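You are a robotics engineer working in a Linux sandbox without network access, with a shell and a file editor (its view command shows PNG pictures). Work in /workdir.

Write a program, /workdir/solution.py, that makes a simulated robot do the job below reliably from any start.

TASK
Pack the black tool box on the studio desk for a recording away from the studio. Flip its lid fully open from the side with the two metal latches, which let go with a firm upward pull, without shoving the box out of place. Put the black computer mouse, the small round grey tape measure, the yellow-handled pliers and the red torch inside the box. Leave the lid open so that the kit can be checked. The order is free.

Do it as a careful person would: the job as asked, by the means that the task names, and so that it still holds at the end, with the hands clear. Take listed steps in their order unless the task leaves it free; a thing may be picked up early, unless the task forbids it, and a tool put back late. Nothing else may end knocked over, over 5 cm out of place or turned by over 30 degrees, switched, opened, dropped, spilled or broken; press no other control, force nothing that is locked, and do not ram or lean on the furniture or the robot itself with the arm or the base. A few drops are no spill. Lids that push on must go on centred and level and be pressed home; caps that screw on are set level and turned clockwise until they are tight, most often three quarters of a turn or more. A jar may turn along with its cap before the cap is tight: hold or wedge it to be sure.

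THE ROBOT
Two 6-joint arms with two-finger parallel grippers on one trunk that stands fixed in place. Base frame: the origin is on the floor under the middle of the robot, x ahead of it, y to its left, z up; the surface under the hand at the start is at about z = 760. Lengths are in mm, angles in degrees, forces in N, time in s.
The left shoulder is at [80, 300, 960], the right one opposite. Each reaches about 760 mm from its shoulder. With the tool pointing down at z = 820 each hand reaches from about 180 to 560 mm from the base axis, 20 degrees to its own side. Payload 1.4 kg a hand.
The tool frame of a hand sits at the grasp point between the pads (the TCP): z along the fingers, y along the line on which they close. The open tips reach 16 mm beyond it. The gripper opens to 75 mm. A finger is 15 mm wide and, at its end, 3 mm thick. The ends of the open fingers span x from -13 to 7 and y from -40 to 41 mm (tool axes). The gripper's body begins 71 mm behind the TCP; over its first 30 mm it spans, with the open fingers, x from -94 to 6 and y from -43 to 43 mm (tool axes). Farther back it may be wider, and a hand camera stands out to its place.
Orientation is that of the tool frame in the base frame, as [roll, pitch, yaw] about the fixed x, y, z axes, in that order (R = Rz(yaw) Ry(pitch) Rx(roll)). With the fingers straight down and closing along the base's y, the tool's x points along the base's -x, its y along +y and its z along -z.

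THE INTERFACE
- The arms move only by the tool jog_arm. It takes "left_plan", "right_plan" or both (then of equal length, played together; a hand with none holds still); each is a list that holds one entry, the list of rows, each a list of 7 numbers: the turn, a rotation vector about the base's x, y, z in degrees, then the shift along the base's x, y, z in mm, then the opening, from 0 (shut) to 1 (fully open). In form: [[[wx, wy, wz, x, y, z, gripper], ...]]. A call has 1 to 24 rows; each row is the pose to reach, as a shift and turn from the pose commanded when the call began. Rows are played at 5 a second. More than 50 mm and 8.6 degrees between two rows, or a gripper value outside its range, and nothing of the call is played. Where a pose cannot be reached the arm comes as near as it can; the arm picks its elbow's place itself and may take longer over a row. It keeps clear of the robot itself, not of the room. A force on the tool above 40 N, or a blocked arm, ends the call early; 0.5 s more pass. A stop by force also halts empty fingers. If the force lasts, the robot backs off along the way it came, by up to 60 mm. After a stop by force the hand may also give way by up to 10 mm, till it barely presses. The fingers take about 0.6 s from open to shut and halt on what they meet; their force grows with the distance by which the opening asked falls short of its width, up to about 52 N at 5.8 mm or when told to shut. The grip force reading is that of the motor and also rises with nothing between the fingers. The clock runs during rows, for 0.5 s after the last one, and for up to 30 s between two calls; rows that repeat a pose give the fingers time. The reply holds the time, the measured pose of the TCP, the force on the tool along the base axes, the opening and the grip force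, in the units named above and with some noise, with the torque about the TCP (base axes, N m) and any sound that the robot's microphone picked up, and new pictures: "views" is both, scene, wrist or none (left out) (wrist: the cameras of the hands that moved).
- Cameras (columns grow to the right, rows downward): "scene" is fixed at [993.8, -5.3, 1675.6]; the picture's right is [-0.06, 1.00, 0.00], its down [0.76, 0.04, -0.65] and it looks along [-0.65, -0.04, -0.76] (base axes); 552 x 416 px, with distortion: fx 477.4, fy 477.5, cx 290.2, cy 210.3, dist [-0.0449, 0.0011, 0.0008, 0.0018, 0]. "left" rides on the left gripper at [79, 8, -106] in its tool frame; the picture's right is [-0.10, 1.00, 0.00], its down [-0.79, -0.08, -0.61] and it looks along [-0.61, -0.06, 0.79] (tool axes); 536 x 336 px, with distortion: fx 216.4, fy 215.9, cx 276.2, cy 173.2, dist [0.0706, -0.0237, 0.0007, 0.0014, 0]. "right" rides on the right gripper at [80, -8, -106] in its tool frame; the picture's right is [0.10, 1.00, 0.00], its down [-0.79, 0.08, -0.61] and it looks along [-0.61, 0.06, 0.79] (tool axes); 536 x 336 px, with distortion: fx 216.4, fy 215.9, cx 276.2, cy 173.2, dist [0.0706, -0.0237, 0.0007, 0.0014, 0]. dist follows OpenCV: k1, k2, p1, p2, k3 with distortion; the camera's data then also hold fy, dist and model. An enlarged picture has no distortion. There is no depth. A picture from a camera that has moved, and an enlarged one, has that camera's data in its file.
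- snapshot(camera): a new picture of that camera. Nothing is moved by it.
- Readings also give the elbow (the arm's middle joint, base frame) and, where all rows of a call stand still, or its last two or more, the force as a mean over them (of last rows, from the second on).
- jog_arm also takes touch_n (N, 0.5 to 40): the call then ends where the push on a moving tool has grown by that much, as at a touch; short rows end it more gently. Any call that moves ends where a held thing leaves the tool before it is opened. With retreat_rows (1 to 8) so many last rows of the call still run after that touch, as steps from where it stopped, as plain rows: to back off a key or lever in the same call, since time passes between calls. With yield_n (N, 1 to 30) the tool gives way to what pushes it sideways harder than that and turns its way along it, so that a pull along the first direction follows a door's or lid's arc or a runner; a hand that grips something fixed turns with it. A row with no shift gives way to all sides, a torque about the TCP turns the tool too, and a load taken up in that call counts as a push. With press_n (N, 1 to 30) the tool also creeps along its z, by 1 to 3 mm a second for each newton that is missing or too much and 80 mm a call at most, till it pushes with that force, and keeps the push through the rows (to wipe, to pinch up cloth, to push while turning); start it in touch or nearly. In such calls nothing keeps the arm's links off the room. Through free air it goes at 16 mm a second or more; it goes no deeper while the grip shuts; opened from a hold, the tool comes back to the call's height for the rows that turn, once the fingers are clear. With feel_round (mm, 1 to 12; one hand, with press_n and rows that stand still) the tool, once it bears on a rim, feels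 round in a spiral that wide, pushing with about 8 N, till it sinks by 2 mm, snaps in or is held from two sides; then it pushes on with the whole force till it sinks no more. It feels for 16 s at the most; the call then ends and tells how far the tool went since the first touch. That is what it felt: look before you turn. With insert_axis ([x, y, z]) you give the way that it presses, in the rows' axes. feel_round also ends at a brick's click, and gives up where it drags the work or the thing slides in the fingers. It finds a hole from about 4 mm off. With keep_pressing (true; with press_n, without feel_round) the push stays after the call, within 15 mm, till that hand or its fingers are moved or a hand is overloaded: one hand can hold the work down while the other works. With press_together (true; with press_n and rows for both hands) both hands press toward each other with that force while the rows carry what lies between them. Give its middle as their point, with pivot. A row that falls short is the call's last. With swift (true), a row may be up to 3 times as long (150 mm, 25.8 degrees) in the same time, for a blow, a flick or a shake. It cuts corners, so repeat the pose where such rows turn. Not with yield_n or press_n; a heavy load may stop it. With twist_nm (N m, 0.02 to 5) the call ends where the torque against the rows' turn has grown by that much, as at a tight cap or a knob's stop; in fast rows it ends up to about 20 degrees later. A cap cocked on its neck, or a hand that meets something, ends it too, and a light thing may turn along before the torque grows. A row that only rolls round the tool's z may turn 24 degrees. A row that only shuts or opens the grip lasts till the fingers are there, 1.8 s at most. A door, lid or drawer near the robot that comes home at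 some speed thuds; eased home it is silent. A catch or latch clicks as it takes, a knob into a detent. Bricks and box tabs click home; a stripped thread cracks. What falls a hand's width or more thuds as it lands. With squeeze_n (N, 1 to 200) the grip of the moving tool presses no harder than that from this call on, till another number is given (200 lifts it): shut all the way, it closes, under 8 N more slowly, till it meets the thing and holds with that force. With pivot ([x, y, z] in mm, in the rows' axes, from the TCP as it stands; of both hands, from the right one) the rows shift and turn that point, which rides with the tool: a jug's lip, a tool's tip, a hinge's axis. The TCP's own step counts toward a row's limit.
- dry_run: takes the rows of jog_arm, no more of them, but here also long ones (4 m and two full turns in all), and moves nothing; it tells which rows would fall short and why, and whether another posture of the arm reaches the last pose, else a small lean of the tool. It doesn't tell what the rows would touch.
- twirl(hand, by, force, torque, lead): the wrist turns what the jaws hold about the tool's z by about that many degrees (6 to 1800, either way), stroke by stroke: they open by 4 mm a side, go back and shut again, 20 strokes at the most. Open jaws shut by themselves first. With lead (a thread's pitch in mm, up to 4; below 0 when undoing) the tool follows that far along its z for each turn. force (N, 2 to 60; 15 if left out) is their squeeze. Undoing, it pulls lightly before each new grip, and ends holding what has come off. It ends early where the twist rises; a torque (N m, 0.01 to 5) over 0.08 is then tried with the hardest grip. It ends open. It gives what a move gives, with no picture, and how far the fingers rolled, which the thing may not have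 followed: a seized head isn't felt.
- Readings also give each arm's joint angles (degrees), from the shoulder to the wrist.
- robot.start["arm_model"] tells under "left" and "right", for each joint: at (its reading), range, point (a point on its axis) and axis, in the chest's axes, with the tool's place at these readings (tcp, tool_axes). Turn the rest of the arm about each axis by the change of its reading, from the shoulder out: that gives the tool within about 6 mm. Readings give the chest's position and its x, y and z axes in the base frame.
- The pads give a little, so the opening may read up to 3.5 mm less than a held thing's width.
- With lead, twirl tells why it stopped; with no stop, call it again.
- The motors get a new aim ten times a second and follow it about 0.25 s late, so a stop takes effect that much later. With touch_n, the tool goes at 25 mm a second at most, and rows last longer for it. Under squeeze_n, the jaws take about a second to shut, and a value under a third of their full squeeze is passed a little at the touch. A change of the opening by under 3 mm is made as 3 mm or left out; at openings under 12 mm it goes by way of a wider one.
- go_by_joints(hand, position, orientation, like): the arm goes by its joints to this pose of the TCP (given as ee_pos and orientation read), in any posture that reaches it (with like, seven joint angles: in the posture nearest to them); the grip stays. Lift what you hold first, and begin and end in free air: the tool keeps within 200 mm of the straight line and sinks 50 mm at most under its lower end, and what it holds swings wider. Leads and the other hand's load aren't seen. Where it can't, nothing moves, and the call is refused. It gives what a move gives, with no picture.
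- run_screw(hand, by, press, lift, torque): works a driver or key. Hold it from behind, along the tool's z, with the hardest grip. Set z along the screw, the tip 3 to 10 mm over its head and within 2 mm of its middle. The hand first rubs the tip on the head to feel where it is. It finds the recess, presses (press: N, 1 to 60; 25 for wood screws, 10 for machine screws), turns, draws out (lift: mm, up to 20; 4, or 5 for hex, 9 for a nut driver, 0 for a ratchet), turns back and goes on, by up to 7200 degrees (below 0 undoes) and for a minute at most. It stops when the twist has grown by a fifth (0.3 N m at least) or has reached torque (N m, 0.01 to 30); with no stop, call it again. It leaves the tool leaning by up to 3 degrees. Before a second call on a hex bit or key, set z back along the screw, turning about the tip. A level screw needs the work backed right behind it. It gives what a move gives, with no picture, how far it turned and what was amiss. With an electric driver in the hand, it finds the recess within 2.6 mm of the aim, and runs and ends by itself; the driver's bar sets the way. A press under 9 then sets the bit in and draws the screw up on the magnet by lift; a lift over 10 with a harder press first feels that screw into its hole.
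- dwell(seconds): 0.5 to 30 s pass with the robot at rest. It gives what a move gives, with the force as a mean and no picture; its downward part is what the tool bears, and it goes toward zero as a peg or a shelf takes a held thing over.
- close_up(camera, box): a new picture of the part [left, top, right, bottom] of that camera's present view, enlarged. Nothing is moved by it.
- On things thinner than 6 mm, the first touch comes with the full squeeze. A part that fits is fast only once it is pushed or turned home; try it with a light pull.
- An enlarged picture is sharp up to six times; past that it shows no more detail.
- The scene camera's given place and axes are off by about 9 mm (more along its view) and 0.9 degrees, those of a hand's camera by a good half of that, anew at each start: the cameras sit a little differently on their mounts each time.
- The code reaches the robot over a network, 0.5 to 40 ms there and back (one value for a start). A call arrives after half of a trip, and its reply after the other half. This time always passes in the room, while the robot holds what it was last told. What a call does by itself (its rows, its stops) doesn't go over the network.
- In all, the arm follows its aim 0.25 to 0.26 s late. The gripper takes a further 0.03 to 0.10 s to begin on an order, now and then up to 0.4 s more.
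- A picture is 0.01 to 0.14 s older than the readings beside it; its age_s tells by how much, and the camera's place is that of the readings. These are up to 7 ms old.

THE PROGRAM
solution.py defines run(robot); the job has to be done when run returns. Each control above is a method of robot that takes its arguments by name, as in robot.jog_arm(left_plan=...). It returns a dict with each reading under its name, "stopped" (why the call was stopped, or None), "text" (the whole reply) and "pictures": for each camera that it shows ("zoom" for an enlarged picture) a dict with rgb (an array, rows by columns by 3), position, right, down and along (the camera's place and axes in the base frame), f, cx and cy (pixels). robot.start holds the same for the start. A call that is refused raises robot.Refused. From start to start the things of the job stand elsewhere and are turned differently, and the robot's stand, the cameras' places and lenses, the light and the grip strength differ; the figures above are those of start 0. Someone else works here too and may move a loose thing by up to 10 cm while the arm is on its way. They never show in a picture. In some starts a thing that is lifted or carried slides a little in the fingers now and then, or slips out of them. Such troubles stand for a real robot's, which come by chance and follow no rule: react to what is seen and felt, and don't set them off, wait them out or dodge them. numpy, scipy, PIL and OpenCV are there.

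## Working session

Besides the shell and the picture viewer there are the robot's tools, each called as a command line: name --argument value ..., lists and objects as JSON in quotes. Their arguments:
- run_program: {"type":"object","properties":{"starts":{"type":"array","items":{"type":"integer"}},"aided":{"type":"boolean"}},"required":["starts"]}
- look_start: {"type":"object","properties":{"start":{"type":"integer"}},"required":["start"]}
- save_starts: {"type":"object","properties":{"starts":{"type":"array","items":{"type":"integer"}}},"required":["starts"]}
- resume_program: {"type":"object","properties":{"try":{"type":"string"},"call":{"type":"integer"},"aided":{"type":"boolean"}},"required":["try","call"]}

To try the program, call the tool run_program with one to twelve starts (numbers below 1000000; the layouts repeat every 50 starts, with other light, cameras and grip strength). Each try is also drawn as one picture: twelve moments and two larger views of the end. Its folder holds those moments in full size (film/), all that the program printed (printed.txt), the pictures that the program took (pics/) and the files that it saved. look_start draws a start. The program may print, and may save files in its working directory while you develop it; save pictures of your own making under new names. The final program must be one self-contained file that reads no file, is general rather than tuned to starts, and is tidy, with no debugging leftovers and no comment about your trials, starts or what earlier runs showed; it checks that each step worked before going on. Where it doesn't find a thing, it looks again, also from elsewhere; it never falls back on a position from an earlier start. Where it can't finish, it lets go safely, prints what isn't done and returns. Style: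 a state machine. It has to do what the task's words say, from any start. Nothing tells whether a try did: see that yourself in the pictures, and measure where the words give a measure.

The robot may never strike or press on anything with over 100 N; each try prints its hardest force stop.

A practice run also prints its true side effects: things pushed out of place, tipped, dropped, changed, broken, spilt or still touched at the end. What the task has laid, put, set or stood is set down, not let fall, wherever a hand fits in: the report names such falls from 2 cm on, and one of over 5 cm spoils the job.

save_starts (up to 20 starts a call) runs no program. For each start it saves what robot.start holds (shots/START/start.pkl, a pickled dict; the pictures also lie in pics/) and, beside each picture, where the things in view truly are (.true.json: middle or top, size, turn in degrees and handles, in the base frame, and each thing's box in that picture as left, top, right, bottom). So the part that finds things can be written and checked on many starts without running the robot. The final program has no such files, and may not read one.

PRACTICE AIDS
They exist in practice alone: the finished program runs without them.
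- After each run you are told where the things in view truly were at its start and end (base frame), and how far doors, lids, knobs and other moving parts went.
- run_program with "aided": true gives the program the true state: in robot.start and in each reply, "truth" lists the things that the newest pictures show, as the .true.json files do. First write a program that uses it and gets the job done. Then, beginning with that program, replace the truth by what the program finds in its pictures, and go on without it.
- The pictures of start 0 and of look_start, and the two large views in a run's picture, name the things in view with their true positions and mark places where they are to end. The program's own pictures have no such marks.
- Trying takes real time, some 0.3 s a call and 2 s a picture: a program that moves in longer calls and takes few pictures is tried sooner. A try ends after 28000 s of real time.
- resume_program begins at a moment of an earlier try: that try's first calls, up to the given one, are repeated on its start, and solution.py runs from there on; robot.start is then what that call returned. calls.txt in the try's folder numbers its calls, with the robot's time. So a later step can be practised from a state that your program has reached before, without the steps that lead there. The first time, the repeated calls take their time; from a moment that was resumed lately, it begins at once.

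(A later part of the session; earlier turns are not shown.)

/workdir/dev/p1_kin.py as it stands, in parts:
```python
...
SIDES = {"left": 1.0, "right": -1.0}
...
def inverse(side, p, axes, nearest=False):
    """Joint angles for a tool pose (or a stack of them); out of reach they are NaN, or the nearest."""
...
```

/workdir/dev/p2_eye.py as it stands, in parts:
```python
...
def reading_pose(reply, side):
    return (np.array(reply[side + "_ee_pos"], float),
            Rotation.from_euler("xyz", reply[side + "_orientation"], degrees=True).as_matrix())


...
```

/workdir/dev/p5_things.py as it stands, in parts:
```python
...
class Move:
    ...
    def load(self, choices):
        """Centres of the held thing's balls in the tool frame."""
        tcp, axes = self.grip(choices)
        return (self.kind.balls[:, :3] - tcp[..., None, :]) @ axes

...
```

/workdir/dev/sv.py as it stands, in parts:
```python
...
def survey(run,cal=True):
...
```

```bash
cd /workdir/dev; cat p2_eye.py p2b_cal.py p2c_find.py
```

```text
# ---------------------------------------------------------------- pictures

GRIPPER_OUTLINE = np.array([(210, 128), (232, 128), (240, 245), (310, 245), (312, 135), (342, 135),
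                            (480, 260), (470, 336), (80, 336), (70, 255)])
CHANNELS = {"grey": ((1 / 3, 1 / 3, 1 / 3), 0.012), "red": ((1, -0.7, -0.3), 0.07), "yellow": ((0.4, 0.6, -1), 0.07)}


def blur(image, sigma):
    return cv2.GaussianBlur(image, (0, 0), sigma)


def reading_pose(reply, side):
    return (np.array(reply[side + "_ee_pos"], float),
            Rotation.from_euler("xyz", reply[side + "_orientation"], degrees=True).as_matrix())


class View:
    """A hand camera's picture without distortion; `position` and `axes` are set by the calibration."""

    def __init__(self, side, reply):
        picture = reply["pictures"][side]
        tcp, tool = reading_pose(reply, side)
        self.side, self.q = side, inverse(side, tcp, tool, nearest=True)
        self.position = np.array(picture["position"], float)
        self.axes = np.stack([picture["right"], picture["down"], picture["along"]], 1).astype(float)
        self.mount = (tool.T @ (self.position - tcp), tool.T @ self.axes)
        self.focal = np.array([picture["f"], picture.get("fy", picture["f"])], float)
        self.middle = np.array([picture["cx"], picture["cy"]], float)
        lens = np.array([[self.focal[0], 0, self.middle[0]], [0, self.focal[1], self.middle[1]], [0, 0, 1]])
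        height, width = picture["rgb"].shape[:2]
        maps = cv2.initUndistortRectifyMap(lens, np.array(picture.get("dist", np.zeros(5)), float), None, lens,
                                           (width, height), cv2.CV_32FC1)
        self.rgb = cv2.remap(np.ascontiguousarray(picture["rgb"]), *maps, cv2.INTER_CUBIC, None, cv2.BORDER_REPLICATE)
        self.mask = ((maps[0] > 2) & (maps[0] < width - 3) & (maps[1] > 2) & (maps[1] < height - 3)).astype(np.uint8)
        cv2.fillPoly(self.mask, [GRIPPER_OUTLINE], 0)
        self.fields = {}

    def pixels(self, points):
        seen = (points - self.position) @ self.axes
        return (seen[..., :2] / np.maximum(seen[..., 2:], 1) * self.focal + self.middle).astype(np.float32)

    def shows(self, points, screens=(), margin=15):
        pixels = self.pixels(points)
        inside = ((pixels > -margin) & (pixels < np.add(self.mask.shape[::-1], margin))).all(1)
        return inside & ~np.any([screen.hides(self.position, points) for screen in screens], 0)

    def field(self, channel, sigma):
        if (channel, sigma) not in self.fields:
            self.fields[channel, sigma] = edge_field(self.edges(channel), self.mask, sigma)
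        return self.fields[channel, sigma]

    def slopes(self, channel):
        image = blur(np.log(self.rgb.astype(np.float32) + 10) @ np.float32(CHANNELS[channel][0]), 0.9)
        return cv2.Scharr(image, -1, 1, 0) / 32, cv2.Scharr(image, -1, 0, 1) / 32

    def edges(self, channel):
        """Edge strength times (cos, sin) of twice the edge's angle, so that its polarity does not matter."""
        gx, gy = self.slopes(channel)
        norm = 3.0 * blur(gx * gx + gy * gy, 3.5) + CHANNELS[channel][1] ** 2
        return np.dstack([(gx * gx - gy * gy) / norm, 2 * gx * gy / norm])

    def busy(self):
        """How much goes on near each pixel, beside the mask."""
        square = np.hypot(*self.slopes("grey")) ** 2
        return np.dstack([blur(square / (square + 0.06 ** 2), 2) * self.mask, self.mask]).astype(np.float32)

    def features(self):
        """Rays and descriptors of the picture's distinctive points."""
        grey = (255 * np.sqrt(self.rgb.mean(2) / 255)).astype(np.uint8)
        points, found = cv2.SIFT_create(1500, contrastThreshold=0.012).detectAndCompute(grey, self.mask)
        if len(points) < 2:
            return np.zeros((2, 3)), np.zeros((2, 128), np.float32)
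        flat = (np.array([point.pt for point in points]) - self.middle) / self.focal
        return np.c_[flat, np.ones(len(flat))], np.sqrt(found / found.sum(1, keepdims=True))


# ------------------------------------------------------------ edge matching
# A shape is a table of edge pieces: point, tangent, facing, rounding radius
# and the cosine down to which the piece faces the camera.

def edge(corners, facing, radius=0.0, limit=0.1, step=10.0):
    """Pieces along a polyline; `facing` is a direction or a function of the points."""
    corners = np.array(corners, float)
    run = np.r_[0, np.cumsum(np.linalg.norm(np.diff(corners, axis=0), axis=1))]
    stops = np.linspace(0, run[-1], max(int(round(run[-1] / step)), 1) + 1)
    ends = np.stack([np.interp(stops, run, column) for column in corners.T], 1)
    points = (ends[1:] + ends[:-1]) / 2
    faces = unit(facing(points) if callable(facing) else np.tile(facing, (len(points), 1)))
    return np.c_[points, unit(np.diff(ends, axis=0)), faces, np.tile([radius, limit], (len(points), 1))]


def mirrored(shape, axis):
    flip = np.ones(11)
    flip[[axis, axis + 3, axis + 6]] = -1
    return np.vstack([shape, shape * flip])


def edge_field(edges, mask, sigma):
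    soft = blur(edges * mask[..., None], sigma) * (1 + sigma * sigma) ** 0.4 if sigma else edges * mask[..., None]
    return np.dstack([soft, mask]).astype(np.float32)


def project_edges(shape, centres, axes, view):
    """Pixels, picture normals and weights of a shape's pieces, for a stack of poses."""
    shape = shape.astype(np.float32)
    point, tangent, facing, (radius, limit) = shape[:, :3], shape[:, 3:6], shape[:, 6:9], shape[:, 9:].T
    back = np.swapaxes(axes, -1, -2)
    ray = point - apply(back, view.position - centres).astype(np.float32)[:, None]
    depth = np.sqrt(np.einsum("nek,nek->ne", ray, ray))
    normal = np.cross(tangent, ray)
    length = np.sqrt(np.einsum("nek,nek->ne", normal, normal)) + 1e-6
    side = np.einsum("nek,ek->ne", normal, facing) / length
    shown = np.where(radius > 0, abs(side), -np.einsum("nek,ek->ne", ray, facing) / depth) > limit
    to_camera = (back @ view.axes).astype(np.float32)
    seen = (ray + normal * (np.sign(side) * radius / length)[..., None]) @ to_camera
    normal = (normal @ to_camera)[..., :2]
    pixels = seen[..., :2] / np.maximum(seen[..., 2:], 1) * np.float32(view.focal) + np.float32(view.middle)
    return pixels, normal, shown * length / depth * np.minimum(1, 330 / depth)


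def edge_support(shape, centres, axes, view, field):
    """For each piece of the shape: how much edge the picture shows along it, and how much it could show."""
    pixels, normal, weight = project_edges(shape, centres, axes, view)
    found = cv2.remap(field, pixels, None, cv2.INTER_LINEAR)
    nx, ny = normal[..., 0], normal[..., 1]
    along = (found[..., 0] * (nx * nx - ny * ny) + found[..., 1] * 2 * nx * ny) / (nx * nx + ny * ny + 1e-6)
    return weight * along, weight * found[..., 2]


# ------------------------------------------------------------- calibration

FINGER_EDGES = mirrored(np.vstack([edge(line, (1, 0, 0), limit=-2, step=4) for line in (
    [(5.7, 37.5, 5), (11.2, 37.5, -50)], [(-14.1, 37.5, 5), (-39.8, 37.5, -35)], [(7, 42.9, -8), (7, 57.7, -45)])]), 1)


def camera_shift(views):
    """How far a hand's camera sits from its stated place, from the open fingers in its pictures."""
    edges = np.mean([view.edges("grey") for view in views], 0)
    camera = copy.copy(views[0])
    camera.position, camera.axes = camera.mount
    shifts = grid(*[np.arange(-12, 13, 2.4)] * 3)
    for sigma in (2.0, 0.0):
        field = edge_field(edges, np.ones_like(camera.mask), sigma)

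        def score(x):
            found, shown = edge_support(FINGER_EDGES, x, np.tile(np.eye(3), (len(x), 1, 1)), camera, field)
            return found.sum(1) / shown.sum(1)

        shifts = climb(score, shifts, 1.5, children=100)[0][None]
    return -shifts[0]


def match_views(views):
    """Index pairs of views and the rays in which both see the same point."""
    features = [view.features() for view in views]
    rows = []
    for (i, (rays_a, marks_a)), (j, (rays_b, marks_b)) in itertools.combinations(enumerate(features), 2):
        distance = np.sqrt(np.maximum(2 - 2 * marks_a @ marks_b.T, 0))
        nearest = distance.argmin(1)
        first, second = np.partition(distance, 1, axis=1)[:, :2].T
        good = (first < 0.78 * second) & (distance.argmin(0)[nearest] == np.arange(len(nearest)))
        if good.sum() < 10:
            continue
        a, b = rays_a[good], rays_b[nearest[good]]
        agree = cv2.findEssentialMat(a[:, :2].copy(), b[:, :2].copy(), np.eye(3), cv2.RANSAC, 0.999, 0.005)[1]
        if agree is not None and agree.sum() >= 10:
            rows += [(i, j, *a[k], *b[k]) for k in RANDOM.permutation(np.flatnonzero(agree))[:50]]
    rows = np.array(rows).reshape(-1, 8)
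    return rows[:, :2].astype(int), unit(rows[:, 2:5]), unit(rows[:, 5:])


class Calibration:
    """What the readings of one arm are off by: its joints' zeros and its camera's seat."""

    SPREAD = np.array([2.0] * 6 + [0.5] * 3 + [0.8] * 3)
    PLAY = np.array([0.1, 0.12, 0.15, 0.25, 0.2, 0.2])

    def __init__(self):
        self.values, self.shift = np.zeros(12), np.zeros(3)

    def camera(self, view, values, play=0.0):
        tcp, tool, _ = forward(view.side, view.q + values[..., :6] + play)
        seat = tool @ rotmat(values[..., 6:9])
        return tcp + apply(seat, view.mount[0] + self.shift + values[..., 9:]), seat @ view.mount[1]


def calibrate(views, calibrations):
    """Fit both arms' calibrations so that matched rays meet; returns how many of them do."""
    for side, calibration in calibrations.items():
        calibration.shift = camera_shift([view for view in views if view.side == side])
    pairs, rays_a, rays_b = match_views(views)
    first = {side: 12 * i for i, side in enumerate(calibrations)}
    spread = np.r_[np.tile(Calibration.SPREAD, 2), np.tile(Calibration.PLAY, len(views))]

    def cameras(x):
        poses = [calibrations[view.side].camera(view, x[:, first[view.side]:][:, :12], x[:, 24 + 6 * i:][:, :6])
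                 for i, view in enumerate(views)]
        return (np.stack(part, 1) for part in zip(*poses))

    def misses(x):
        """Pixels by which each pair of rays misses, and by which their crossing lies off the desk."""
        position, axes = cameras(x)
        a, b = apply(axes[:, pairs[:, 0]], rays_a), apply(axes[:, pairs[:, 1]], rays_b)
        origin_a, origin_b = position[:, pairs[:, 0]], position[:, pairs[:, 1]]
        base = unit(origin_b - origin_a)
        normal_a, normal_b = np.cross(base, a), np.cross(base, b)
        skew = (normal_a * b).sum(-1) / np.sqrt((normal_a ** 2 + normal_b ** 2).sum(-1) + 1e-12)
        spot = origin_a + a * ((DESK - origin_a[..., 2]) / np.minimum(a[..., 2], -0.05))[..., None]
        along = (np.cross(b, unit(spot - origin_b)) * unit(normal_b)).sum(-1)
        return views[0].focal[0] * np.concatenate([skew, along], -1)

    x = np.zeros(len(spread))
    for scale in (15, 8, 4, 2, 1, 0.7, 0.5, 0.5, 0.5, 0.5, 0.5, 0.5):
        trials = misses(x + np.vstack([0 * x, 0.01 * np.diag(spread)]))
        miss, slope = trials[0], (trials[1:] - trials[0]) / 0.01
        skew, along = np.split(miss, 2)
        weight = 1 / (scale ** 2 + skew ** 2) / (1 + (skew / (4 * scale)) ** 2)
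        weight = np.r_[weight, weight * 0.5 * (scale <= 1) / (1 + (along / 1.5) ** 2) ** 2]
        step = np.linalg.solve((slope * weight) @ slope.T + np.eye(len(x)), (slope * weight) @ miss + x / spread)
        x -= step * spread
    for side, calibration in calibrations.items():
        calibration.values = x[first[side]:][:12]
    for view, position, axes in zip(views, *(part[0] for part in cameras(x[None]))):
        view.position, view.axes = position, axes
    return int((abs(skew) < 1).sum())


# ------------------------------------------------------------------ shapes
# A thing's frame has its origin on the surface under it and x along its length.

def arc(centre, radius, plane, start=0, end=360):
    angle = np.radians(np.linspace(start, end, 25))
    return np.array(centre) + radius * (np.outer(np.cos(angle), np.eye(3)[plane[0]]) + np.outer(np.sin(angle), np.eye(3)[plane[1]]))


def fourfold(*pieces):
    return mirrored(mirrored(np.vstack(pieces), 0), 1)


def placed(shape, origin, axes):
    """A shape in another frame."""
    return np.c_[shape[:, :3] @ axes.T + origin, shape[:, 3:6] @ axes.T, shape[:, 6:9] @ axes.T, shape[:, 9:]]


def mouse_shape():
    core = np.vstack([arc((29, 0, 10), 11, (0, 1), 0, 90), [(5, 10, 17)], arc((-24.3, 0, 16), 13.8, (0, 1), 90, 180)])
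    outline = edge(core, lambda p: p * [1, 1, 0] - np.clip(p, [-24.3, 0, 0], [29, 0, 0]), 16, 0, step=8)
    wheel = edge([(17.5, 0, 32.5), (17.5, 3.7, 32.5), (36, 3.7, 29.5), (36, 0, 29.5)], UP, limit=0.3, step=5)
    return mirrored(np.vstack([outline, wheel]), 1)


def tape_shape():
    hub = np.array([0, 0, 33.5])
    rim = edge(arc(hub + [0, 16, 0], 25, (0, 2), -50, 230), lambda p: unit((p - hub) * [1, 0, 1]) + [0, 1, 0], 4.5, 0.5, step=14)
    face = edge(arc(hub + [0, 17.5, 0], 28, (0, 2)), (0, 1, 0), limit=0.25, step=14)
    ends = [edge([hub - [0, 12, 0], hub + [0, 12, 0]], (s, 0, 0), 34.3, 0.3, step=8) for s in (-1, 1)]
    return np.vstack([mirrored(np.vstack([rim, face]), 1)] + ends)


def torch_shape():
    def end(hub, radius):
        return edge(arc(hub, radius, (2, 1), 0, 150), lambda p: unit(p - hub) + (np.sign(hub[0]), 0, 0), 2.2, 0.6, step=0.58 * radius)

    return mirrored(np.vstack([edge([(-78, 0, 17.4), (18, 0, 20)], (0, 1, 0), 16.1, 0, step=16), end((-79.3, 0, 17.3), 14),
                               edge([(45, 0, 20.8), (80, 0, 21.7)], (0, 1, 0), 22.5, 0, step=12), end((79.5, 0, 21.8), 20.4)]), 1)


def handle_shape(side):
    sides = [edge([(-80, 20.5 * side, 8), (-35, 20.7 * side, 8), (12, 15.4 * side, 8)], (0, s, 0), 7.9, 0, step=16) for s in (-1, 1)]
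    ends = [edge([(x, y * side - 4, 8), (x, y * side + 4, 8)], (x, 0, 0), 2, 0, step=4) for x, y in ((-83.6, 20.5), (16.4, 14.9))]
    return np.vstack(sides + ends)


def round_shape(rings, walls):
    """An upright round thing from its rings (height, radius) and straight walls (from, to, radius)."""
    return np.vstack([edge(arc((0, 0, z), r, (0, 1)), UP, limit=-2, step=14) for z, r in rings]
                     + [edge([(0, 0, a), (0, 0, b)], (s, 0, 0), r, -1, step=14) for a, b, r in walls for s in (-1, 1)])


# The box's x runs along its hinge, its y from the latches to the hinge.
BODY_EDGES = fourfold(edge([(0, 98.5, 0), (120, 98.5, 0)], (0, 1, 0), step=30),
                      edge([(193.5, 0, 0), (193.5, 80, 0)], (1, 0, 0), step=27),
                      edge([(178, 81.8, 15), (183.3, 87.1, 120)], (1, 1, 0), 16.7, 0.6, step=26),
                      edge([(0, 103.9, 123), (85, 103.9, 123)], (0, 1, 0), step=21),
                      edge([(150, 103.9, 123), (180, 103.9, 123)], (0, 1, 0), step=30),
                      edge([(198.6, 0, 123), (198.6, 85, 123)], (1, 0, 0), step=21))
LID_EDGES = fourfold(edge([(0, 92.3, 161.7), (175, 92.3, 161.7)], (0, 1, 1), 10.9, 0.6, step=25),
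                     edge([(187.7, 0, 161.7), (187.7, 80, 161.7)], (1, 0, 1), 10.9, 0.6, step=20),
                     edge([(99.7, 0, 178.4), (99.7, 55, 178.4)], UP, step=27),
                     edge([(179.7, 0, 178.4), (179.7, 55, 178.4)], UP, step=27),
                     edge([(108, 63.7, 178.4), (170, 63.7, 178.4)], UP, step=21),
                     edge([(0, 5.5, 191.5), (60, 5.5, 191.5)], (0, 1, 0), 5.5, 0.4, step=12))
RIM_EDGES = fourfold(edge([(0, 102.5, 123.5), (180, 102.5, 123.5)], UP, limit=0.2, step=20),
                     edge([(197.5, 0, 123.5), (197.5, 85, 123.5)], UP, limit=0.2, step=14))
LATCH = [(94, -105.5, 143), (94, -105.5, 108), (132, -105.5, 108), (132, -105.5, 143), (94, -105.5, 143)]
LATCH_EDGES = mirrored(np.vstack([edge(LATCH, (0, -1, 0), step=12),
                                  edge([(0, -101, 129), (32, -101, 129)], (0, -1, 0.3), step=12),
                                  edge([(110, 104.4, 125), (148, 104.4, 125)], (0, 1, 0.3), step=6)]), 0)
OPEN_LID_EDGES = np.vstack([LID_EDGES, RIM_EDGES * np.where(np.arange(11) == 8, -1, 1),
                            mirrored(edge(LATCH, (0, -1, 0), step=12), 0),
                            mirrored(edge(np.minimum(LATCH[:4], (999, 0, 122)), (0, 1, 0), step=12), 0)])


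# ----------------------------------------------------------------- finding

def frames(places, level=DESK):
    """Origins and axes of places given as (x, y, yaw)."""
    return np.c_[places[:, :2], np.full(len(places), level)], about(2, places[:, 2])


def agreement(shape, channel, sigma, views, origins, axes, screens=(), margin=15):
    """For each pose, how well the views bear the shape out; a few strong edges count less than a whole outline."""
    found, shown = total = np.zeros((2, len(origins), len(shape)), np.float32)
    middles = origins + apply(axes, shape[:, :3].mean(0))
    for view in views:
        seen = np.flatnonzero(view.shows(middles, screens, margin))
        for part in np.split(seen, np.arange(1500, len(seen), 1500)) if len(seen) else ():
            total[:, part] += edge_support(shape, origins[part], axes[part], view, view.field(channel, sigma))
    support = 1 - np.exp(-4 * np.maximum(found / (shown + 0.05), -0.2))
    return (support * np.sqrt(shown)).sum(1) / (np.sqrt(shown).sum(1) + 0.35 * len(shape))


class Look:
    """How a kind of thing shows in pictures; `clear` are the half sizes of an oval of plain desk round it.

    It is sought in steps of (x, y, yaw), and looks much the same again after a turn by `period`.
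    """

    def __init__(self, shape, channel="grey", clear=None, step=(9, 9, 15), period=180):
        self.shape, self.channel, self.step, self.period = shape, channel, np.array(step, float), period
        self.ring = None if clear is None else arc((0, 0, 0), 1, (0, 1))[1::2] * (*clear, 0)

    def clutter(self, views, origins, axes, screens):
        total = np.tile([0.3, 1.0], (len(origins), 1))
        for view in views if self.ring is not None else ():
            seen = np.flatnonzero(view.shows(origins + 20 * UP, screens))
            for part in np.split(seen, np.arange(9000, len(seen), 9000)) if len(seen) else ():
                pixels = view.pixels(origins[part, None] + self.ring @ np.swapaxes(axes[part], 1, 2))
                total[part] += cv2.remap(view.busy, pixels, None, cv2.INTER_LINEAR).sum(1)
        return np.maximum(total[:, 0] / total[:, 1] - 0.3, 0)

    def score(self, views, places, sigma, screens=(), level=DESK, tidy=0.6):
        poses = frames(places, level)
        value = agreement(self.shape[::1 + (sigma > 2)], self.channel, sigma, views, *poses, screens)
        return value - tidy * self.clutter(views, *poses, screens) if tidy else value

    def refine(self, views, places, screens=(), level=DESK, keep=8):
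        """The best distinct places (x, y, yaw) near the given ones, with their scores, best first."""
        for sigma, spread, count in ((1.2, 0.6 * self.step, 3 * keep), (0.6, 2.0, keep)):
            places = polish(lambda x: self.score(views, x, sigma, screens, level, 0), places, spread, 5, 40)[0]
            values = self.score(views, places, sigma, screens, level)
            best = np.argsort(-values)[:count] if sigma > 1 else peaks(places[:, :2], values, 40, count)
            places, values = places[best], values[best]
        return list(zip(places, values))

    def adjust(self, views, place):
        """The best place very near a known one, and its score."""
        bounds = place - (14, 14, 4), place + (14, 14, 4)
        for sigma, spread in ((1.2, (7, 7, 2)), (0.6, (2, 2, 1))):
            place = climb(lambda x: self.score(views, x, sigma, tidy=0), place[None], spread, 5, 6, 100, *bounds)[0]
        return place, self.score(views, place[None], 0.6)[0]

    def locate(self, views, low, high, screens=(), level=DESK, tries=60, allowed=None):
        """The best places between two corners that lie outside the screens."""
        places = grid(*map(np.arange, (*low, 0), (*np.add(high, 1), self.period), self.step))
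        places = places[allowed(places)] if allowed else places
        for screen in screens:
            places = places[screen.distance(frames(places, level + 10)[0]) > 10]
        if not len(places):
            return [(np.zeros(3), -1.0)]
        values = self.score(views, places, 2.5, screens, level, 0.4)
        places = places[peaks(places[:, :2], values, 3 * self.step[0], tries)]
        reverse = 2 * apply(about(2, places[:, 2]), self.shape[:, :3].mean(0) * (1, 1, 0)) + (0, 0, 180)
        return self.refine(views, np.vstack([places, places + reverse]), screens, level)


def desk_brink(views):
    """The space off the desk's near edge."""
    line = edge([(0, -420, 0), (0, 340, 0)], UP, limit=-2, step=25)
    places = grid(np.arange(150, 380, 2), [0], np.arange(-8, 8, 0.4))
    x, _, yaw = places[np.argmax(agreement(line, "grey", 1.2, views, *frames(places), margin=900) + places[:, 0] / 1000)]
    return Solid(apply(about(2, yaw), (-500, 0, 0)) + (x, 0, DESK), (500, 2000, 500), about(2, yaw))


BOX_LOOK = Look(np.vstack([BODY_EDGES, LID_EDGES]), step=(14, 14, 5))
CUP_LOOK = Look(round_shape([(92, 38)], [(8, 88, 38)]), step=(7, 7, 180))
BOTTLE_LOOK = Look(round_shape([(212, 15)], [(10, 150, 32), (195, 212, 15)]), step=(7, 7, 180))
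```

```bash
cd /workdir/dev; cat tail_log.py; cat ../runs/066_start94/printed.txt | cut -c1-220 | head -150
```

```text
# ---- dev only
import pickle, time, traceback, io, base64, zlib
np.set_printoptions(precision=1, suppress=True, linewidth=220)
VERBOSE = globals().get('VERBOSE', 1); DEV_PATIENCE = globals().get("DEV_PATIENCE", 4)
class Logged:
    def __init__(s, r): s.r = r; s.start = r.start; s.Refused = r.Refused; s.log = []; s.T = {t['name']: t for t in r.start.get('truth', [])}; s.n = 0; s.watch = False; s.marks = []; s.ck = []; s.aided = 'truth' in r.start; s.T0 = dict(s.T)
    def __getattr__(s, name):
        def f(**kw):
            if s.watch and name == 'jog_arm': kw = dict(kw, views='scene')
            r = getattr(s.r, name)(**kw); s.n += 1
            s.log.append((name, kw, {k: ({c: p for c, p in v.items() if c != 'scene'} if k == 'pictures' else v) for k, v in dict(r).items()}))
            s.T.update({t['name']: t for t in r.get('truth', [])})
            if r.get('stopped'): print('  call', s.n, 'STOP', r['stopped'].split(' (the readings')[0].split('; the comm')[0][11:])
            for l in r.get('text', '').split('\n'):
                if 'sound' in l or 'hear' in l or 'leant' in l: print('  call', s.n, l)
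                if 'out of reach' in l: print('  call', s.n, l[:5], 'SHORT', l[l.index('(row'):][:90])
            return r
        return f
    def save(s): pickle.dump((dict(s.start), s.log), open('log.pkl', 'wb')); pickle.dump(s.ck, open('ckpt.pkl', 'wb'))
def note(*a, level=1):
    if level <= VERBOSE: print(*[round(float(x), 2) if isinstance(x, (float, np.floating)) or isinstance(x, np.ndarray) and x.ndim == 0 else x for x in a])
def watch(job, *a, level=1):
    R = job.robot
    if level > VERBOSE: return
    if not R.aided: return note(R.n, *a)
    R.snapshot(camera='scene'); L, T, T0 = R.T['tool box lid'], R.T['tool box'], R.T0['tool box']
    note(R.n, *a, '| lid', L['now'], 'z', int(L['pivot'][2]) - 884, int(L['handles'][0][2]) - 890, 'box', ((np.array(T['centre']) - T0['centre']) @ job.box.frame[1])[:2], T['yaw'] - T0['yaw'])
TRUE = {'mouse': ('computer mouse', 90), 'tape measure': ('tape measure', 0), 'torch': ('torch', 0), 'pliers': ('pliers', 0)}
def truth(job, thing, place=None):
    R = job.robot
    if not R.aided: return ''
    name, turn = TRUE[thing.kind.name]; R.T.pop(name, None)
    for cam in ('scene', job.move.side if job.move else 'right'):
        if name not in R.T: R.snapshot(camera=cam)
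    if name not in R.T: return 'unseen'
    T = R.T[name]; p = np.array([*T['centre'][:2], T['yaw'] + turn])
    return 'true z %s tilt %s %s' % (np.array(T['foot_top_z']) - 760, T['tilt'], '' if place is None else wrap(p - place))
def offset(job, thing):
    name, turn = TRUE[thing.kind.name]; T = job.robot.T.get(name)
    return wrap(np.array([*T['centre'][:2], T['yaw'] + turn]) - thing.place) if T else ''
def _named(name): return globals()[name]
class _P(pickle.Pickler):
    def persistent_id(s, o):
        if isinstance(o, Logged): return 'robot'
        if isinstance(o, Kind): return 'kind:' + o.name + '#%d' % [family(f).index(o) for f in FORMS if o in family(f)][0]
        if isinstance(o, View): return 'view'
        if o is DESK_TOP: return 'class:DESK_TOP'
        if isinstance(o, dict) and 'left_ee_pos' in o: return 'reply'
        if isinstance(o, type) and globals().get(o.__name__) is o and o.__module__ == Job.__module__: return 'class:' + o.__name__
def checkpoint(job, state):
    if job.robot.log and job.robot.log[-1][0] != 'jog_arm': job.robot.dwell(seconds=0.5)
    f = io.BytesIO(); _P(f, 2).dump((job, state, job.robot.T0)); job.robot.ck.append((job.robot.n, state, f.getvalue(), (job.robot.log[-1][2] if job.robot.log else job.robot.start)['t'])); job.robot.save()
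    if state == globals().get('END'): raise SystemExit
    note('==', job.robot.n, state, 't', round(job.arms['left'].reply.get('t', 0)), level=2 if state in ('choose', 'put', 'check', 'pick') else 1)
def resumed(job, state):
    R = job.robot
    if 'STATES' not in globals() or R.start['t'] == 0: return job, state
    _, STATE, CALL = min(STATES, key=lambda s: abs(np.array(s[0]) - [R.start['t'], *R.start['left_ee_pos'], *R.start['right_ee_pos']]).sum())
    R.base = CALL
    class U(pickle.Unpickler):
        def persistent_load(s, p): return R if p == 'robot' else R.start if p == 'reply' else None if p == 'view' else globals()[p[6:]] if p.startswith('class:') else kind_of(p)
    old, state, R.T0 = U(io.BytesIO(zlib.decompress(base64.b85decode(STATE)))).load(); R.n = CALL; R.T = {**R.T0, **R.T}
    for side, arm in old.arms.items(): arm.__dict__ = {**job.arms[side].__dict__, **arm.__dict__}
    for a in old.things: a.__dict__ = {**job.things[0].__dict__, 'seen': True, **a.__dict__, 'forms': [t for t in job.things if t.kind.name == a.kind.name][0].forms}
    old.things.sort(key=lambda t: [k.name for k in KINDS].index(t.kind.name))
    for k, v in globals().get('FIX', {}).get(CALL, {}).items(): [t for t in old.things if t.kind.name == k][0].place = np.array(v, float)
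    old.__dict__ = {**job.__dict__, **old.__dict__}; old.views = []
    old.__dict__.update(globals().get('SET', {}))
    if old.brink is None: old.brink = Solid((globals().get('BRINK', 225) - 500, 0, DESK), (500, 2000, 500))
    if old.home is None: old.home = old.box.place.copy()
    return old, globals().get('BEGIN', 'choose' if state == 'done' else state)
def family(f):
    f = list(f)
    for k in f: f += [k.spare[0]] if k.spare else []
    return f
def kind_of(p): return [family(f) for f in FORMS if f[0].name == p[5:].split('#')[0]][0][int((p + '#0').split('#')[1])]
_run = run
def run(robot):
    robot = Logged(robot)
    try: _run(robot)
    except SystemExit: pass
    except Exception: traceback.print_exc()
    finally: robot.save()
== 0 survey t 0
matches 799 box [506.2  84.7 176.2] 0.62
brink 205.22 -4.0
pliers [ 289.2 -401.3  420.9] 0.71 [-9.2  0.3  0.1]
torch [ 266.  -173.3   36.7] 0.75 [-22.    3.3   0.3]
mouse [ 464.4 -267.2  214.9] 0.6 [-19.4   8.2   3.1]
tape measure [247.2  27.1 188.3] 0.56 [ -23.2    2.9 -178.3]
== 48 unlatch t 85
lift left 18 [-0.  18.  -0.4  0.7 -1. ] 17 Flick [-0.2  8.4  0.4 97.4] 13
  call 73 left  SHORT (row 1: the arm can't take that pose from this posture; short by 0.0 mm and 4.0 degrees)
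  call 78 left  SHORT (row 1: joint 4 at its end (1 is at the shoulder); short by 20.0 mm and 3.0 degrees)
  call 82 left  SHORT (row 1: joint 4 at its end (1 is at the shoulder); short by 7.0 mm and 2.0 degrees)
99 blow 0 width 22.0 | lid 8.4 z 1 32 box [-7.6 -8.4] 2.0
133 blow 1 width 21.7 | lid 30.7 z 1 108 box [ -5.7 -56.3] 1.0
  call 141 STOP row 4 (left hand): the force on the tool passed its limit at 40 N
  call 141 heard: click
154 set back [-4.9 -1.5  0.3] latched False | lid -0.0 z 1 1 box [-3.5 -8.2] 0.0
  adrift left [0.6 3.2 7.4]
  adrift right [-0.1  0.8 -0.5]
box fit [ -1.9 -10.8   6. ] 2.9 0.27 0.18
box fit [-1.  -8.5 -0.2] 2.27 0.44 0.16
== 166 open_lid t 293
lift left 103 [-1.  32.6  6.  11.  -0.4] 16 None
open_lid: the lid does not come up
== 181 recover t 325
box fit [ 2.2 11.6  0.6] 0.0 0.29 0
box fit [-0.6  2.7  1.2] 2.27 0.38 0
== 193 unlatch t 346
lift left 18 [-0.6 16.6 -2.6 -3.1 -1.1] 18 Flick [-0.2  6.3  0.1 85.2] 13
  call 229 STOP row 4 (left hand): the force on the tool passed its limit at 40 N
230 blow 1 width 22.0 | lid 28.2 z 1 100 box [-10.1 -55.6] 1.0
unlatch: the hands were stopped short
== 234 recover t 427
  adrift left [ 9.6  2.4 11.9]
  adrift right [-2.6  3.3  5.6]
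box fit [ -2.5 -31.5  -1.3] 3.52 0.42 0
== 246 unlatch t 443
lift left 18 [-1.  19.7 -3.9 -1.6 -0.5] 17 Flick [ 0.4  3.3  0.1 88.5] 13
271 set back [-1.6 -2.4  1. ] latched False | lid 2.3 z 1 9 box [ 0.3 -7. ] 2.0
box fit [-1.5 -3.2  0.1] 3.7 0.32 0.11
== 277 open_lid t 507
lift left 103 [-0.4 32.2  1.2 11.  -1. ] 16 None
293 lifted 22.8 [-6.3 -0.9  1.6] | lid 102.6 z 1 201 box [ 0.3 -7. ] 2.0
298 left | lid 105.0 z 1 199 box [ 0.3 -7. ] 2.0
box fit [-1.8  1.   0.1] 103.79 0.35 0.24
303 end | lid 105.0 z 1 199 box [ 0.3 -7. ] 2.0
pliers Packing right [ -0.5  30.9  -0.6  -1.4  90.  -14.4  -0.4  17.7  12.6  30.9  -0.2] 23.09 loss 0.0 fall 0.16
  hover [-5.7 -1.6 -0.6] 0.59 rival [-0.2  0.1  0.1] 0.59 true z [-2. 17.] tilt 1 [-3.5  1.9  0.7]
  hover [-0.4  0.   0.4] 0.48 rival [  -0.2    0.1 -359.8] 0.48 true z [-2. 17.] tilt 1 [-3.5  1.8  0.2]
  down [1.7 0.8 1.4] dz -2.08 138.95
  grip 49.7 [1.9 0.8 1.3]
  over 49.7 true z [126. 142.] tilt 1 
  set 49.7 [-0.1 -1.2  4.8] true z [ 2. 21.] tilt 1 
  left true z [ 2. 21.] tilt 1 [-19.5   0.    1.1]
  spot 2 True pliers [4.9 2.6 0.3] 0.7 true z [ 2. 21.] tilt 1 [-24.3  -2.5   0.7]
torch Packing left [  0.5  30.6   2.7  10.7  70.8  76.4 -30.5  12.3  10.2  30.7  -7.5] 20.22 loss 0.0 fall 0.22
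  hover [-0.7 -8.6 -0.7] 0.53 rival [-5.8 -4.2  0.2] 0.54 true z [ 0. 44.] tilt 0 [-21.2  11.8   1. ]
  hover [-1.6 -1.5 -0.1] 0.42 rival [1.  0.9 0.3] 0.42 true z [ 0. 44.] tilt 0 [-19.6  13.3   1.1]
  down [-1.9 -0.1 -2.6] dz 3.19 55.88
  grip 29.4 [-1.7 -1.8 -2.1]
  over 29.4 true z [124. 176.] tilt 7 
  set 29.4 [-1.3 -2.7  4.9] true z [ 2. 54.] tilt 8 
  left true z [ 4. 48.] tilt 0 [-26.4   8.5  -0.2]
  spot 2 True torch [  0.8   0.  358.5] 0.67 true z [ 4. 48.] tilt 0 [-27.2   8.5   1.3]
mouse Packing right [ 0.5 32.7  2.6  0.  88.2 18.3 29.1 13.9 13.2 38.5  5.1] 14.25 loss 0.0 fall 14.92
  hover [-1.7  1.6  1.9] 0.47 rival [  85.   -77.2 -138.1] 0.47 true z [ 0. 38.] tilt 0 [-17.7   6.6   1.2]
  hover [ 0.5 -1.1 -2.9] 0.36 rival [  44.2 -114.5 -164. ] 0.46 true z [ 0. 38.] tilt 0 [-18.3   7.8   4.2]
== 400 find t 712
  spot 2 False mouse [-3.9  0.3  5. ] 0.46 true z [ 0. 38.] tilt 0 [-13.9   6.4  -3.7]
  spot 3 False mouse [-2.5 -0.4  3.4] 0.47 true z [ 0. 38.] tilt 0 [-15.3   7.   -2.1]
tape measure Packing left [  -0.6   15.8   -8.2    0.    90.  -124.4  -25.3   17.3   47.3    5.3    1.5] 11.68 loss 0.0 fall 6.09
  hover [-13.7  -0.4   1.6] 0.1 rival [  84.  -100.7  -50.2] 0.2 true z [ 0. 67.] tilt 1 [  -9.5    3.4 -179.9]
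== 418 find t 747
  spot 2 False tape measure [-0.3 -6.8  2.1] 0.39 true z [ 0. 67.] tilt 1 [-22.9   9.7 179.5]
  spot 3 False tape measure [ 0.1 -6.5  1.5] 0.42 true z [ 0. 67.] tilt 1 [ -23.3    9.4 -179.8]
mouse Packing right [   0.5   -2.7    3.9   -2.6   89.9 -119.7   43.    14.   -21.6  -17.2   23.8] 15.76 loss 0.0 fall 13.14
  hover [ 0.2 -0.9 -3.5] 0.49 rival [   1.1    3.  -180.4] 0.38 true z [ 0. 38.] tilt 0 [-15.5   7.9   1.4]
  hover [ 0.1 -0.2  0.9] 0.43 rival [ 94.6 -87.3  91.6] 0.36 true z [ 0. 38.] tilt 0 [-15.6   8.1   0.4]
  down [1.7 0.4 3.6] dz -3.49 75.17
  grip 61.6 [1.2 0.2 3.6]
  over 61.6 true z [121. 201.] tilt 23 
  set 61.6 [1.4 0.  2.2] true z [-6. 73.] tilt 23 
  left true z [ 4. 42.] tilt 0 [-18.4  -0.8  -4.3]
  spot 2 True mouse [ 9.4 -1.8 -4. ] 0.45 true z [ 4. 42.] tilt 0 [-27.8   1.   -0.3]
  spot 3 True mouse [ 9.1 -1.7 -4.4] 0.45 true z [ 4. 42.] tilt 0 [-27.5   0.9   0. ]
tape measure Packing left [  -0.5   16.5   -7.9    0.1   89.1 -129.2  -41.7   20.2   29.6    4.5  -12.1] 13.41 loss 0.0 fall 6.01
  hover [-10.7   5.8  -0.5] 0.13 rival [  78.1 -109.2 -187.1] 0.2 true z [ 0. 67.] tilt 1 [ -12.6    3.6 -179.3]
  hover [-6.9 -8.6  1.9] 0.11 rival [78.5 14.5 91.4] 0.2 true z [ 0. 67.] tilt 1 [-16.4  18.  178.3]
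== 485 find t 858
  spot 2 False tape measure [  34.1 -167.2  -11.7] 0.41 true z [ 0. 67.] tilt 1 [ -57.4  176.6 -168.2]
  spot 3 False tape measure [  -4.6    9.6 -183.1] 0.3 true z [ 0. 67.] tilt 1 [-18.6  -0.2   3.3]
  spot 4 False tape measure [   1.6    0.3 -179. ] 0.3 true z [ 0. 67.] tilt 1 [-24.9   9.   -0.8]
  spot 2 True tape measure [ 162.2   97.9 -161.5] 0.47 true z [ 0. 67.] tilt 1 [174.5 -88.6 -18.3]
  spot 3 True tape measure [163.   99.5 282.6] 0.51 true z [ 0. 67.] tilt 1 [ 173.7  -90.1 -102.4]
== 506 finish t 894
box fit [ 8.9 -5.3  0.8] 106.68 0.28 0.2
box fit [ 6.5 -2.1  1.1] 105.92 0.42 0.22
== 517 done t 925
The kit is in the box and the lid is open.
```

```bash
cd /workdir/dev; cat > t109.py <<'E'
import pickle, glob, sys, numpy as np
np.set_printoptions(precision=1, suppress=True, linewidth=200)
for d in sorted(glob.glob('../runs/0[56]*')):
    try: start, log = pickle.load(open(d + '/log.pkl', 'rb'))
    except Exception as e: continue
    seq = []; out = []
    for i, (name, kw, r) in enumerate(log):
        side = [s for s in ('left', 'right') if s + '_plan' in kw]
        ok = name == 'jog_arm' and len(side) == 1 and kw.get('squeeze_n') == 18 and len(kw[side[0] + '_plan'][0]) >= 5 and np.ptp(np.array(kw[side[0] + '_plan'][0])[-4:], axis=0).max() < 1e-3
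        if ok:
            if not seq: z0 = log[i - 1][2][side[0] + '_ee_pos'][2]; i0 = i
            seq.append(r[side[0] + '_ee_pos'][2] - z0)
        elif seq:
            nxt = [t['now'] for n, k, rr in log[i:i + 12] for t in rr.get('truth', []) if t['name'] == 'tool box lid'][:1]
            out.append('%d %s lid %s' % (i0, np.array(seq), nxt)); seq = []
    if out: print(d[8:], ' | '.join(out))
E
python3 t109.py
```

```text
050_start4 57 [4.4 6.6 7.9] lid [-0.0] | 79 [4.4 6.5 8.4] lid [-0.0] | 102 [ 7.9 13.7 20.1] lid [2.0] | 133 [ 7.6 12.6 18.8] lid [16.4]
050_start7 58 [4.2 5.4 6.3] lid [-0.0] | 75 [4.  5.4 6.2] lid [-0.0] | 123 [4.7 6.4 7.6] lid [-0.0] | 150 [ 6.8 12.8] lid [2.4] | 176 [ 8.5 14.8] lid [85.4]
051_start10 56 [6.1 7.3 8.2] lid [-0.0] | 73 [5.8 6.9 4.3] lid [-0.0] | 123 [4.5 5.9 6.7] lid [-0.0] | 171 [5.2 9.1 2.2] lid [2.3] | 214 [ 6. 11.] lid [2.4] | 238 [ 9.3 14. ] lid [88.9]
051_start7 58 [4.9 6.  2.7] lid [-0.0] | 93 [5.3 6.3 7.4] lid [-0.0] | 119 [3.1 4.1 4.6] lid [-0.0] | 165 [ 7.4 13.4] lid [2.4] | 191 [ 9.3 15. ] lid [89.1]
059_start20 105 [4.7 5.8 7.7] lid [-0.0] | 122 [5.1 6.6 8.3] lid [-0.0] | 163 [3.1 4.9 6.3] lid [-0.0] | 204 [4.5 6.2 7.8] lid [-0.0] | 231 [4.6 6.4 7.6] lid [-0.0] | 274 [ 8.7 10.4 12.2] lid [-0.0] | 314 [4.6 6.8 8.2] lid [-0.0] | 340 [4.4 6.1 7.6] lid [-0.0] | 366 [3.4 4.8 6.6] lid [-0.0] | 406 [2.6 4.2 5.8] lid [-0.0] | 447 [4.6 6.3 7.8] lid [-0.0]
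060_start20 8 [3.9 5.3 5.9] lid [-0.0] | 28 [4.4 5.6 5.9] lid [0.0] | 67 [ 7.  15.  23.3] lid [13.1] | 103 [ 5.3 11.4 18. ] lid [80.2]
062_start16 163 [ 3.5  9.3 10. ] lid [0.0] | 194 [13.8 14.4 14.5] lid [0.0] | 277 [24.6] lid [11.2]
064_start72 56 [4.3 5.5 6.1 6.2] lid [-0.0] | 75 [3.6 4.9 5.6 5.8] lid [-0.0] | 105 [ 6.7 15.7 24.9] lid [14.5] | 129 [ 6.2 15.6] lid [88.6]
064_start85 56 [2.8 3.7 4.3 4.3] lid [0.0] | 92 [ 7.6 30.7] lid [17.6] | 122 [ 8.9 27.9] lid [17.4]
065_start70 109 [4.2 5.5 6.  6. ] lid [0.0] | 128 [4.5 5.8 6.4 6.4] lid [-0.0] | 151 [4.9 5.9 6.3 6.3] lid [-0.0] | 200 [5.4 6.9 7.4 7.4] lid [-0.0] | 246 [4.  5.1 5.4 5.5] lid [-0.0] | 275 [ 8.  16.7 26.6] lid [15.2] | 301 [ 7.6 15.6 23.9] lid [84.6]
065_start75 56 [2.2 2.7 2.7 2.7] lid [-0.0] | 76 [2.8 3.2 3.5 3.4] lid [0.0] | 103 [ 6.5  9.9 18.2] lid [11.4] | 128 [4.1 4.6 4.4 4.6] lid [-0.0] | 153 [3.6 4.1 4.5 4.4] lid [0.0] | 201 [ 8.2 14.5 23.3] lid [12.7] | 233 [ 7.8  9.  11.9 23.1] lid [19.1]
065_start89 57 [4.5 5.5 5.9 6. ] lid [-0.0] | 76 [4.2 4.9 5.2 5.3] lid [-0.0] | 113 [ 6.3 13.5 21.2] lid [12.2] | 140 [ 5.7 12.3 19.5] lid [67.3]
066_start25 70 [3.5 4.1 4.1 4.1] lid [-0.0] | 100 [ 4.9 14.6] lid [9.2] | 128 [ 9.8 12.9 23.7] lid [17.2]
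066_start60 66 [ 4.4  5.4 84.8] lid [-0.0] | 92 [4.2 5.5 6.1 6.2] lid [-0.0] | 144 [ 6.1 14.9 25.2] lid [15.5] | 171 [ 7.2 17.2] lid [89.0]
066_start94 77 [1.5 1.1 1.8 1.7] lid [-0.0] | 108 [1.2 3.  5.3 7.8] lid [6.0] | 142 [40.6] lid [0.1] | 174 [0.1 0.2 0.3 0.3] lid [0.0] | 206 [0.3 0.3 0.4 0.4] lid [-0.0] | 257 [ 3.6 11.3 19.3] lid [14.8] | 287 [ 3.9 10.2 17.8] lid [88.8]
```

```bash
cd /workdir/dev; grep -n "joint_room\|Q_LOW\|Q_HIGH" p*.py | cut -c1-170; cat sub.py; cat sv.py; cat dry.py | head -40
```

```text
p1_kin.py:119:Q_LOW = np.array([-120.0, -88.0, 2.0, -88.0, -88.0, -118.0])
p1_kin.py:120:Q_HIGH = np.array([120.0, 118.0, 175.0, 88.0, 88.0, 118.0])
p1_kin.py:185:def joint_room(q):
p1_kin.py:187:    room = np.minimum(q - Q_LOW, Q_HIGH - q).min(-1)
p1_kin.py:307:        target = np.clip(middle + RANDOM.normal(size=6) * spread, Q_LOW + 5, Q_HIGH - 5)
p3_arm.py:97:        return forward(self.side, np.clip(q + lead - self.calibration.values[:6], Q_LOW, Q_HIGH))[:2]
p3_arm.py:115:        return self.follow(np.clip(line, Q_LOW - 1, Q_HIGH + 1), step, **options)
p3_arm.py:152:            return (clearance(self.side, q, balls, solids) > needed) & (joint_room(q) > min(0, joint_room(ends).min() - 1))
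p4_box.py:82:    value = np.minimum(3 * joint_room(q), enough)
p4_box.py:127:        return q[np.minimum(joint_room(q), 8).argmax()]
p5_things.py:113:        points = points[joint_room(inverse(side, *self.pose(box, points))) > -1][:6000]
p6_job.py:109:            plans.append((*search(score, Q_LOW + 12, Q_HIGH - 12, 4000, 7), arm))
p6_job.py:469:        if not there or joint_room(inverse(arm.side, *move.hold())) < -3:
probe_bot.py:39:        path=find_path(q0,q1,lambda q:(clearance(side,q,H,W)>m)&(joint_room(q)>0),s.rng)
probe_latch.py:24:                return np.minimum(np.minimum(np.minimum(joint_room(q),joint_room(q2))*3,clearance(s,q,hand_balls(50)[8:],W)+15),25)-.2*abs(x[:,2])-.1*ab
def sub(f,*pairs):
    s=open(f).read()
    for a,b in zip(pairs[::2],pairs[1::2]):
        assert s.count(a)==1,(f,a,s.count(a)); s=s.replace(a,b)
    open(f,'w').write(s)
# survey views of a run, calibrated afresh
from off import *
def survey(run,cal=True):
    st,log=pickle.load(open('../runs/%s/log.pkl'%run,'rb')); views=[View(s,st) for s in SIDES]; reply=st; T={t['name']:t for t in st.get('truth',[])}
    for n,kw,r in log[:48]:
        T={**{t['name']:t for t in r.get('truth',[])},**T}
        if n in('jog_arm','dwell'): reply=r
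        if n=='snapshot' and kw['camera']!='scene': views.append(View(kw['camera'],{**reply,'pictures':r['pictures']}))
    C={s:Calibration() for s in SIDES}
    if cal: calibrate(views,C)
    return views,C,T
# usage: dry.py RUN CALL : play solution.py against a kinematic stand-in from that moment
import sys,runpy,pickle,os
sys.path.insert(0,'/workdir/dev')
from fake import Fake
run,call=sys.argv[1],int(sys.argv[2])
st,log=pickle.load(open('/workdir/runs/'+run+'/log.pkl','rb'))
f=Fake(int(run.split('start')[1])%50); T=f.start['truth']
f.start=dict([r for n,k,r in log[:call] if 'left_ee_pos' in r][-1],truth=T,stopped=None); f.s=dict(f.start)
g=runpy.run_path('/workdir/solution.py'); os.chdir('/tmp'); g['run'](f)
```

```bash
cd /workdir/dev; export OMP_NUM_THREADS=1 OPENBLAS_NUM_THREADS=1; cat off.py | head -30; cat > t110.py <<'E'
from sv import *
import sys
np.set_printoptions(precision=1, suppress=True, linewidth=200)
for run in sys.argv[1:]:
    V,C,T=survey(run)
    st,log=pickle.load(open('../runs/%s/log.pkl'%run,'rb'))
    for s in SIDES:
        Q=np.array([inverse(s,*reading_pose(r,s),nearest=True) for n,k,r in log if s+'_ee_pos' in r])
        print(run,s,'zero',C[s].values[:6],'seat',C[s].values[6:],'min',Q.min(0),'max',Q.max(0))
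E
(python3 t110.py 066_start94 066_start60 066_start25 > /tmp/a.txt &  python3 t110.py 065_start70 065_start75 065_start89 > /tmp/b.txt; wait); cat /tmp/a.txt /tmp/b.txt
```

```text
# offline planning with the truth:  from off import *;  job=mkjob(layout)
import sys,os,json,pickle,time
for f in ('p1_kin.py','p2_eye.py','p2b_cal.py','p2c_find.py','p3_arm.py','p4_box.py','p5_things.py','p6_job.py','tail_log.py'): exec(open('/workdir/dev/'+f).read())
sys.path.insert(0,'/workdir/dev')
from fake import Fake
def allT(s):
    A={}
    for c in ['left','right','scene']:
        for t in json.load(open(f'/workdir/shots/{s%50}/pics/000_{c}.true.json'))['things']: A[t['name']]=t
    return A
TN={'mouse':('computer mouse',90),'tape measure':('tape measure',0),'torch':('torch',0),'pliers':('pliers',0)}
def mkjob(n):
    T=allT(n); R=Logged(Fake(n)); R.aided=False; job=Job(R); job.box=Box([*T['tool box']['centre'][:2],T['tool box']['yaw']])
    job.home=job.box.place.copy()
    for t in job.things: a,b=TN[t.kind.name]; t.place=np.array([*T[a]['centre'][:2],T[a]['yaw']+b],float)
    c=np.array([*T['tumbler']['centre'][:2],DESK])
    job.bystanders=[Solid(c,(0,0,68),radius=45),Solid(c+[30,-120,0],(0,0,68),radius=45),Solid(c+[100,900,0],(0,0,193),radius=36)]
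    job.brink=Solid(apply(about(2,-3),(-500,0,0))+(c[0]-316,0,DESK),(500,2000,500),about(2,-3))
    for s,a in job.arms.items(): a.play([own(s,PARK)])
    return job
def typ(job):
    y=wrap(job.box.place[2]); return 'A' if -135<y<-45 else 'B' if 45<y<135 else 'C'
066_start94 left zero [ 0.2 -0.2 -0.4 -5.4 -1.9  1. ] seat [ 0.4  0.3 -0.1 -0.1  0.4 -0.2] min [ -61.   -40.6   14.6  -68.4  -82.9 -110.1] max [ 40.1  62.6 126.2  93.   39.8 113.2]
066_start94 right zero [-1.2 -0.3  0.4 -4.1 -0.4  3.1] seat [ 0.4  0.2  0.2 -0.5 -0.1  0.3] min [ -46.4  -40.4   35.3  -62.   -39.7 -113.6] max [ 62.2  70.6 138.5  84.5  86.  109.9]
066_start60 left zero [-0.9  0.7 -0.6  2.1  2.6  1.1] seat [ 0.2  0.1  0.2  0.4 -0.5 -0.4] min [ -70.4  -40.    31.1  -82.6  -63.  -114.6] max [ 40.   65.2 163.5  84.1  40.  110.9]
066_start60 right zero [-1.3  0.3  0.1  2.4  3.6 -3.1] seat [ 0.5  0.3 -0.   0.  -0.6  0.2] min [ -39.8  -39.8   34.8  -65.9  -58.4 -110.4] max [ 61.6  58.5 155.1  83.6  67.3 109.9]
066_start25 left zero [-0.7  1.6 -2.1 -1.8 -0.3 -2.3] seat [-0.8  0.1 -0.   0.2 -0.3 -0.1] min [ -71.8  -40.2   31.4   41.1  -54.2 -109.6] max [ 40.   54.1 114.6  91.8  53.7 109.6]
066_start25 right zero [-2.1  0.6 -0.1  1.3  1.3 -1.9] seat [ 0.4  0.4 -0.1 -0.7  0.1 -0.2] min [ -53.   -40.3   33.5  -72.3  -77.4 -109.9] max [ 74.2  68.7 132.6  83.9  39.8 112.6]
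065_start70 left zero [ 1.1  0.8 -0.3  1.1  0.2  3.9] seat [-0.   0.2  0.3 -0.  -0.3  0.1] min [ -64.9  -40.2   25.1  -82.8  -59.3 -110.2] max [ 47.8  68.4 172.   84.7  54.5 109.7]
065_start70 right zero [ 1.4  0.2 -0.4 -2.1 -0.8  0. ] seat [ 0.4 -0.1 -0.  -0.5  0.  -0.2] min [ -39.7  -40.3   27.8  -45.4  -68.6 -112.7] max [ 72.4  75.2 118.1  85.3  55.7 116.5]
065_start75 left zero [-1.4  0.7 -0.8 -2.5  0.3 -2.9] seat [-0.6 -0.3 -0.1 -0.  -0.2  0. ] min [ -75.7  -40.5   15.7   40.7  -55.8 -109.8] max [ 40.   58.2 115.2  93.9  54.6 110. ]
065_start75 right zero [-2.2  1.1 -0.9  1.9  1.3 -2.5] seat [ 0.4  0.3 -0.2 -0.3  0.1 -0.5] min [ -40.   -40.1   33.6  -75.   -81.3 -111.5] max [ 80.5  69.5 143.5  84.4  56.3 114.5]
065_start89 left zero [ 0.1  0.7 -0.2  1.1  0.3  0.1] seat [ 0.4 -0.6  0.   0.6 -0.1 -0. ] min [ -60.   -39.9   28.8  -84.   -58.3 -115.6] max [ 78.6  69.1 166.2  85.   40.  110.1]
065_start89 right zero [-0.1  0.7 -0.5  1.5  0.4  0.9] seat [ 0.2 -0.3  0.1  0.1 -0.1  0.2] min [ -39.8  -40.2   30.1  -49.5  -54.8 -115.2] max [ 67.6  65.5 139.3  84.5  56.8 110. ]
```

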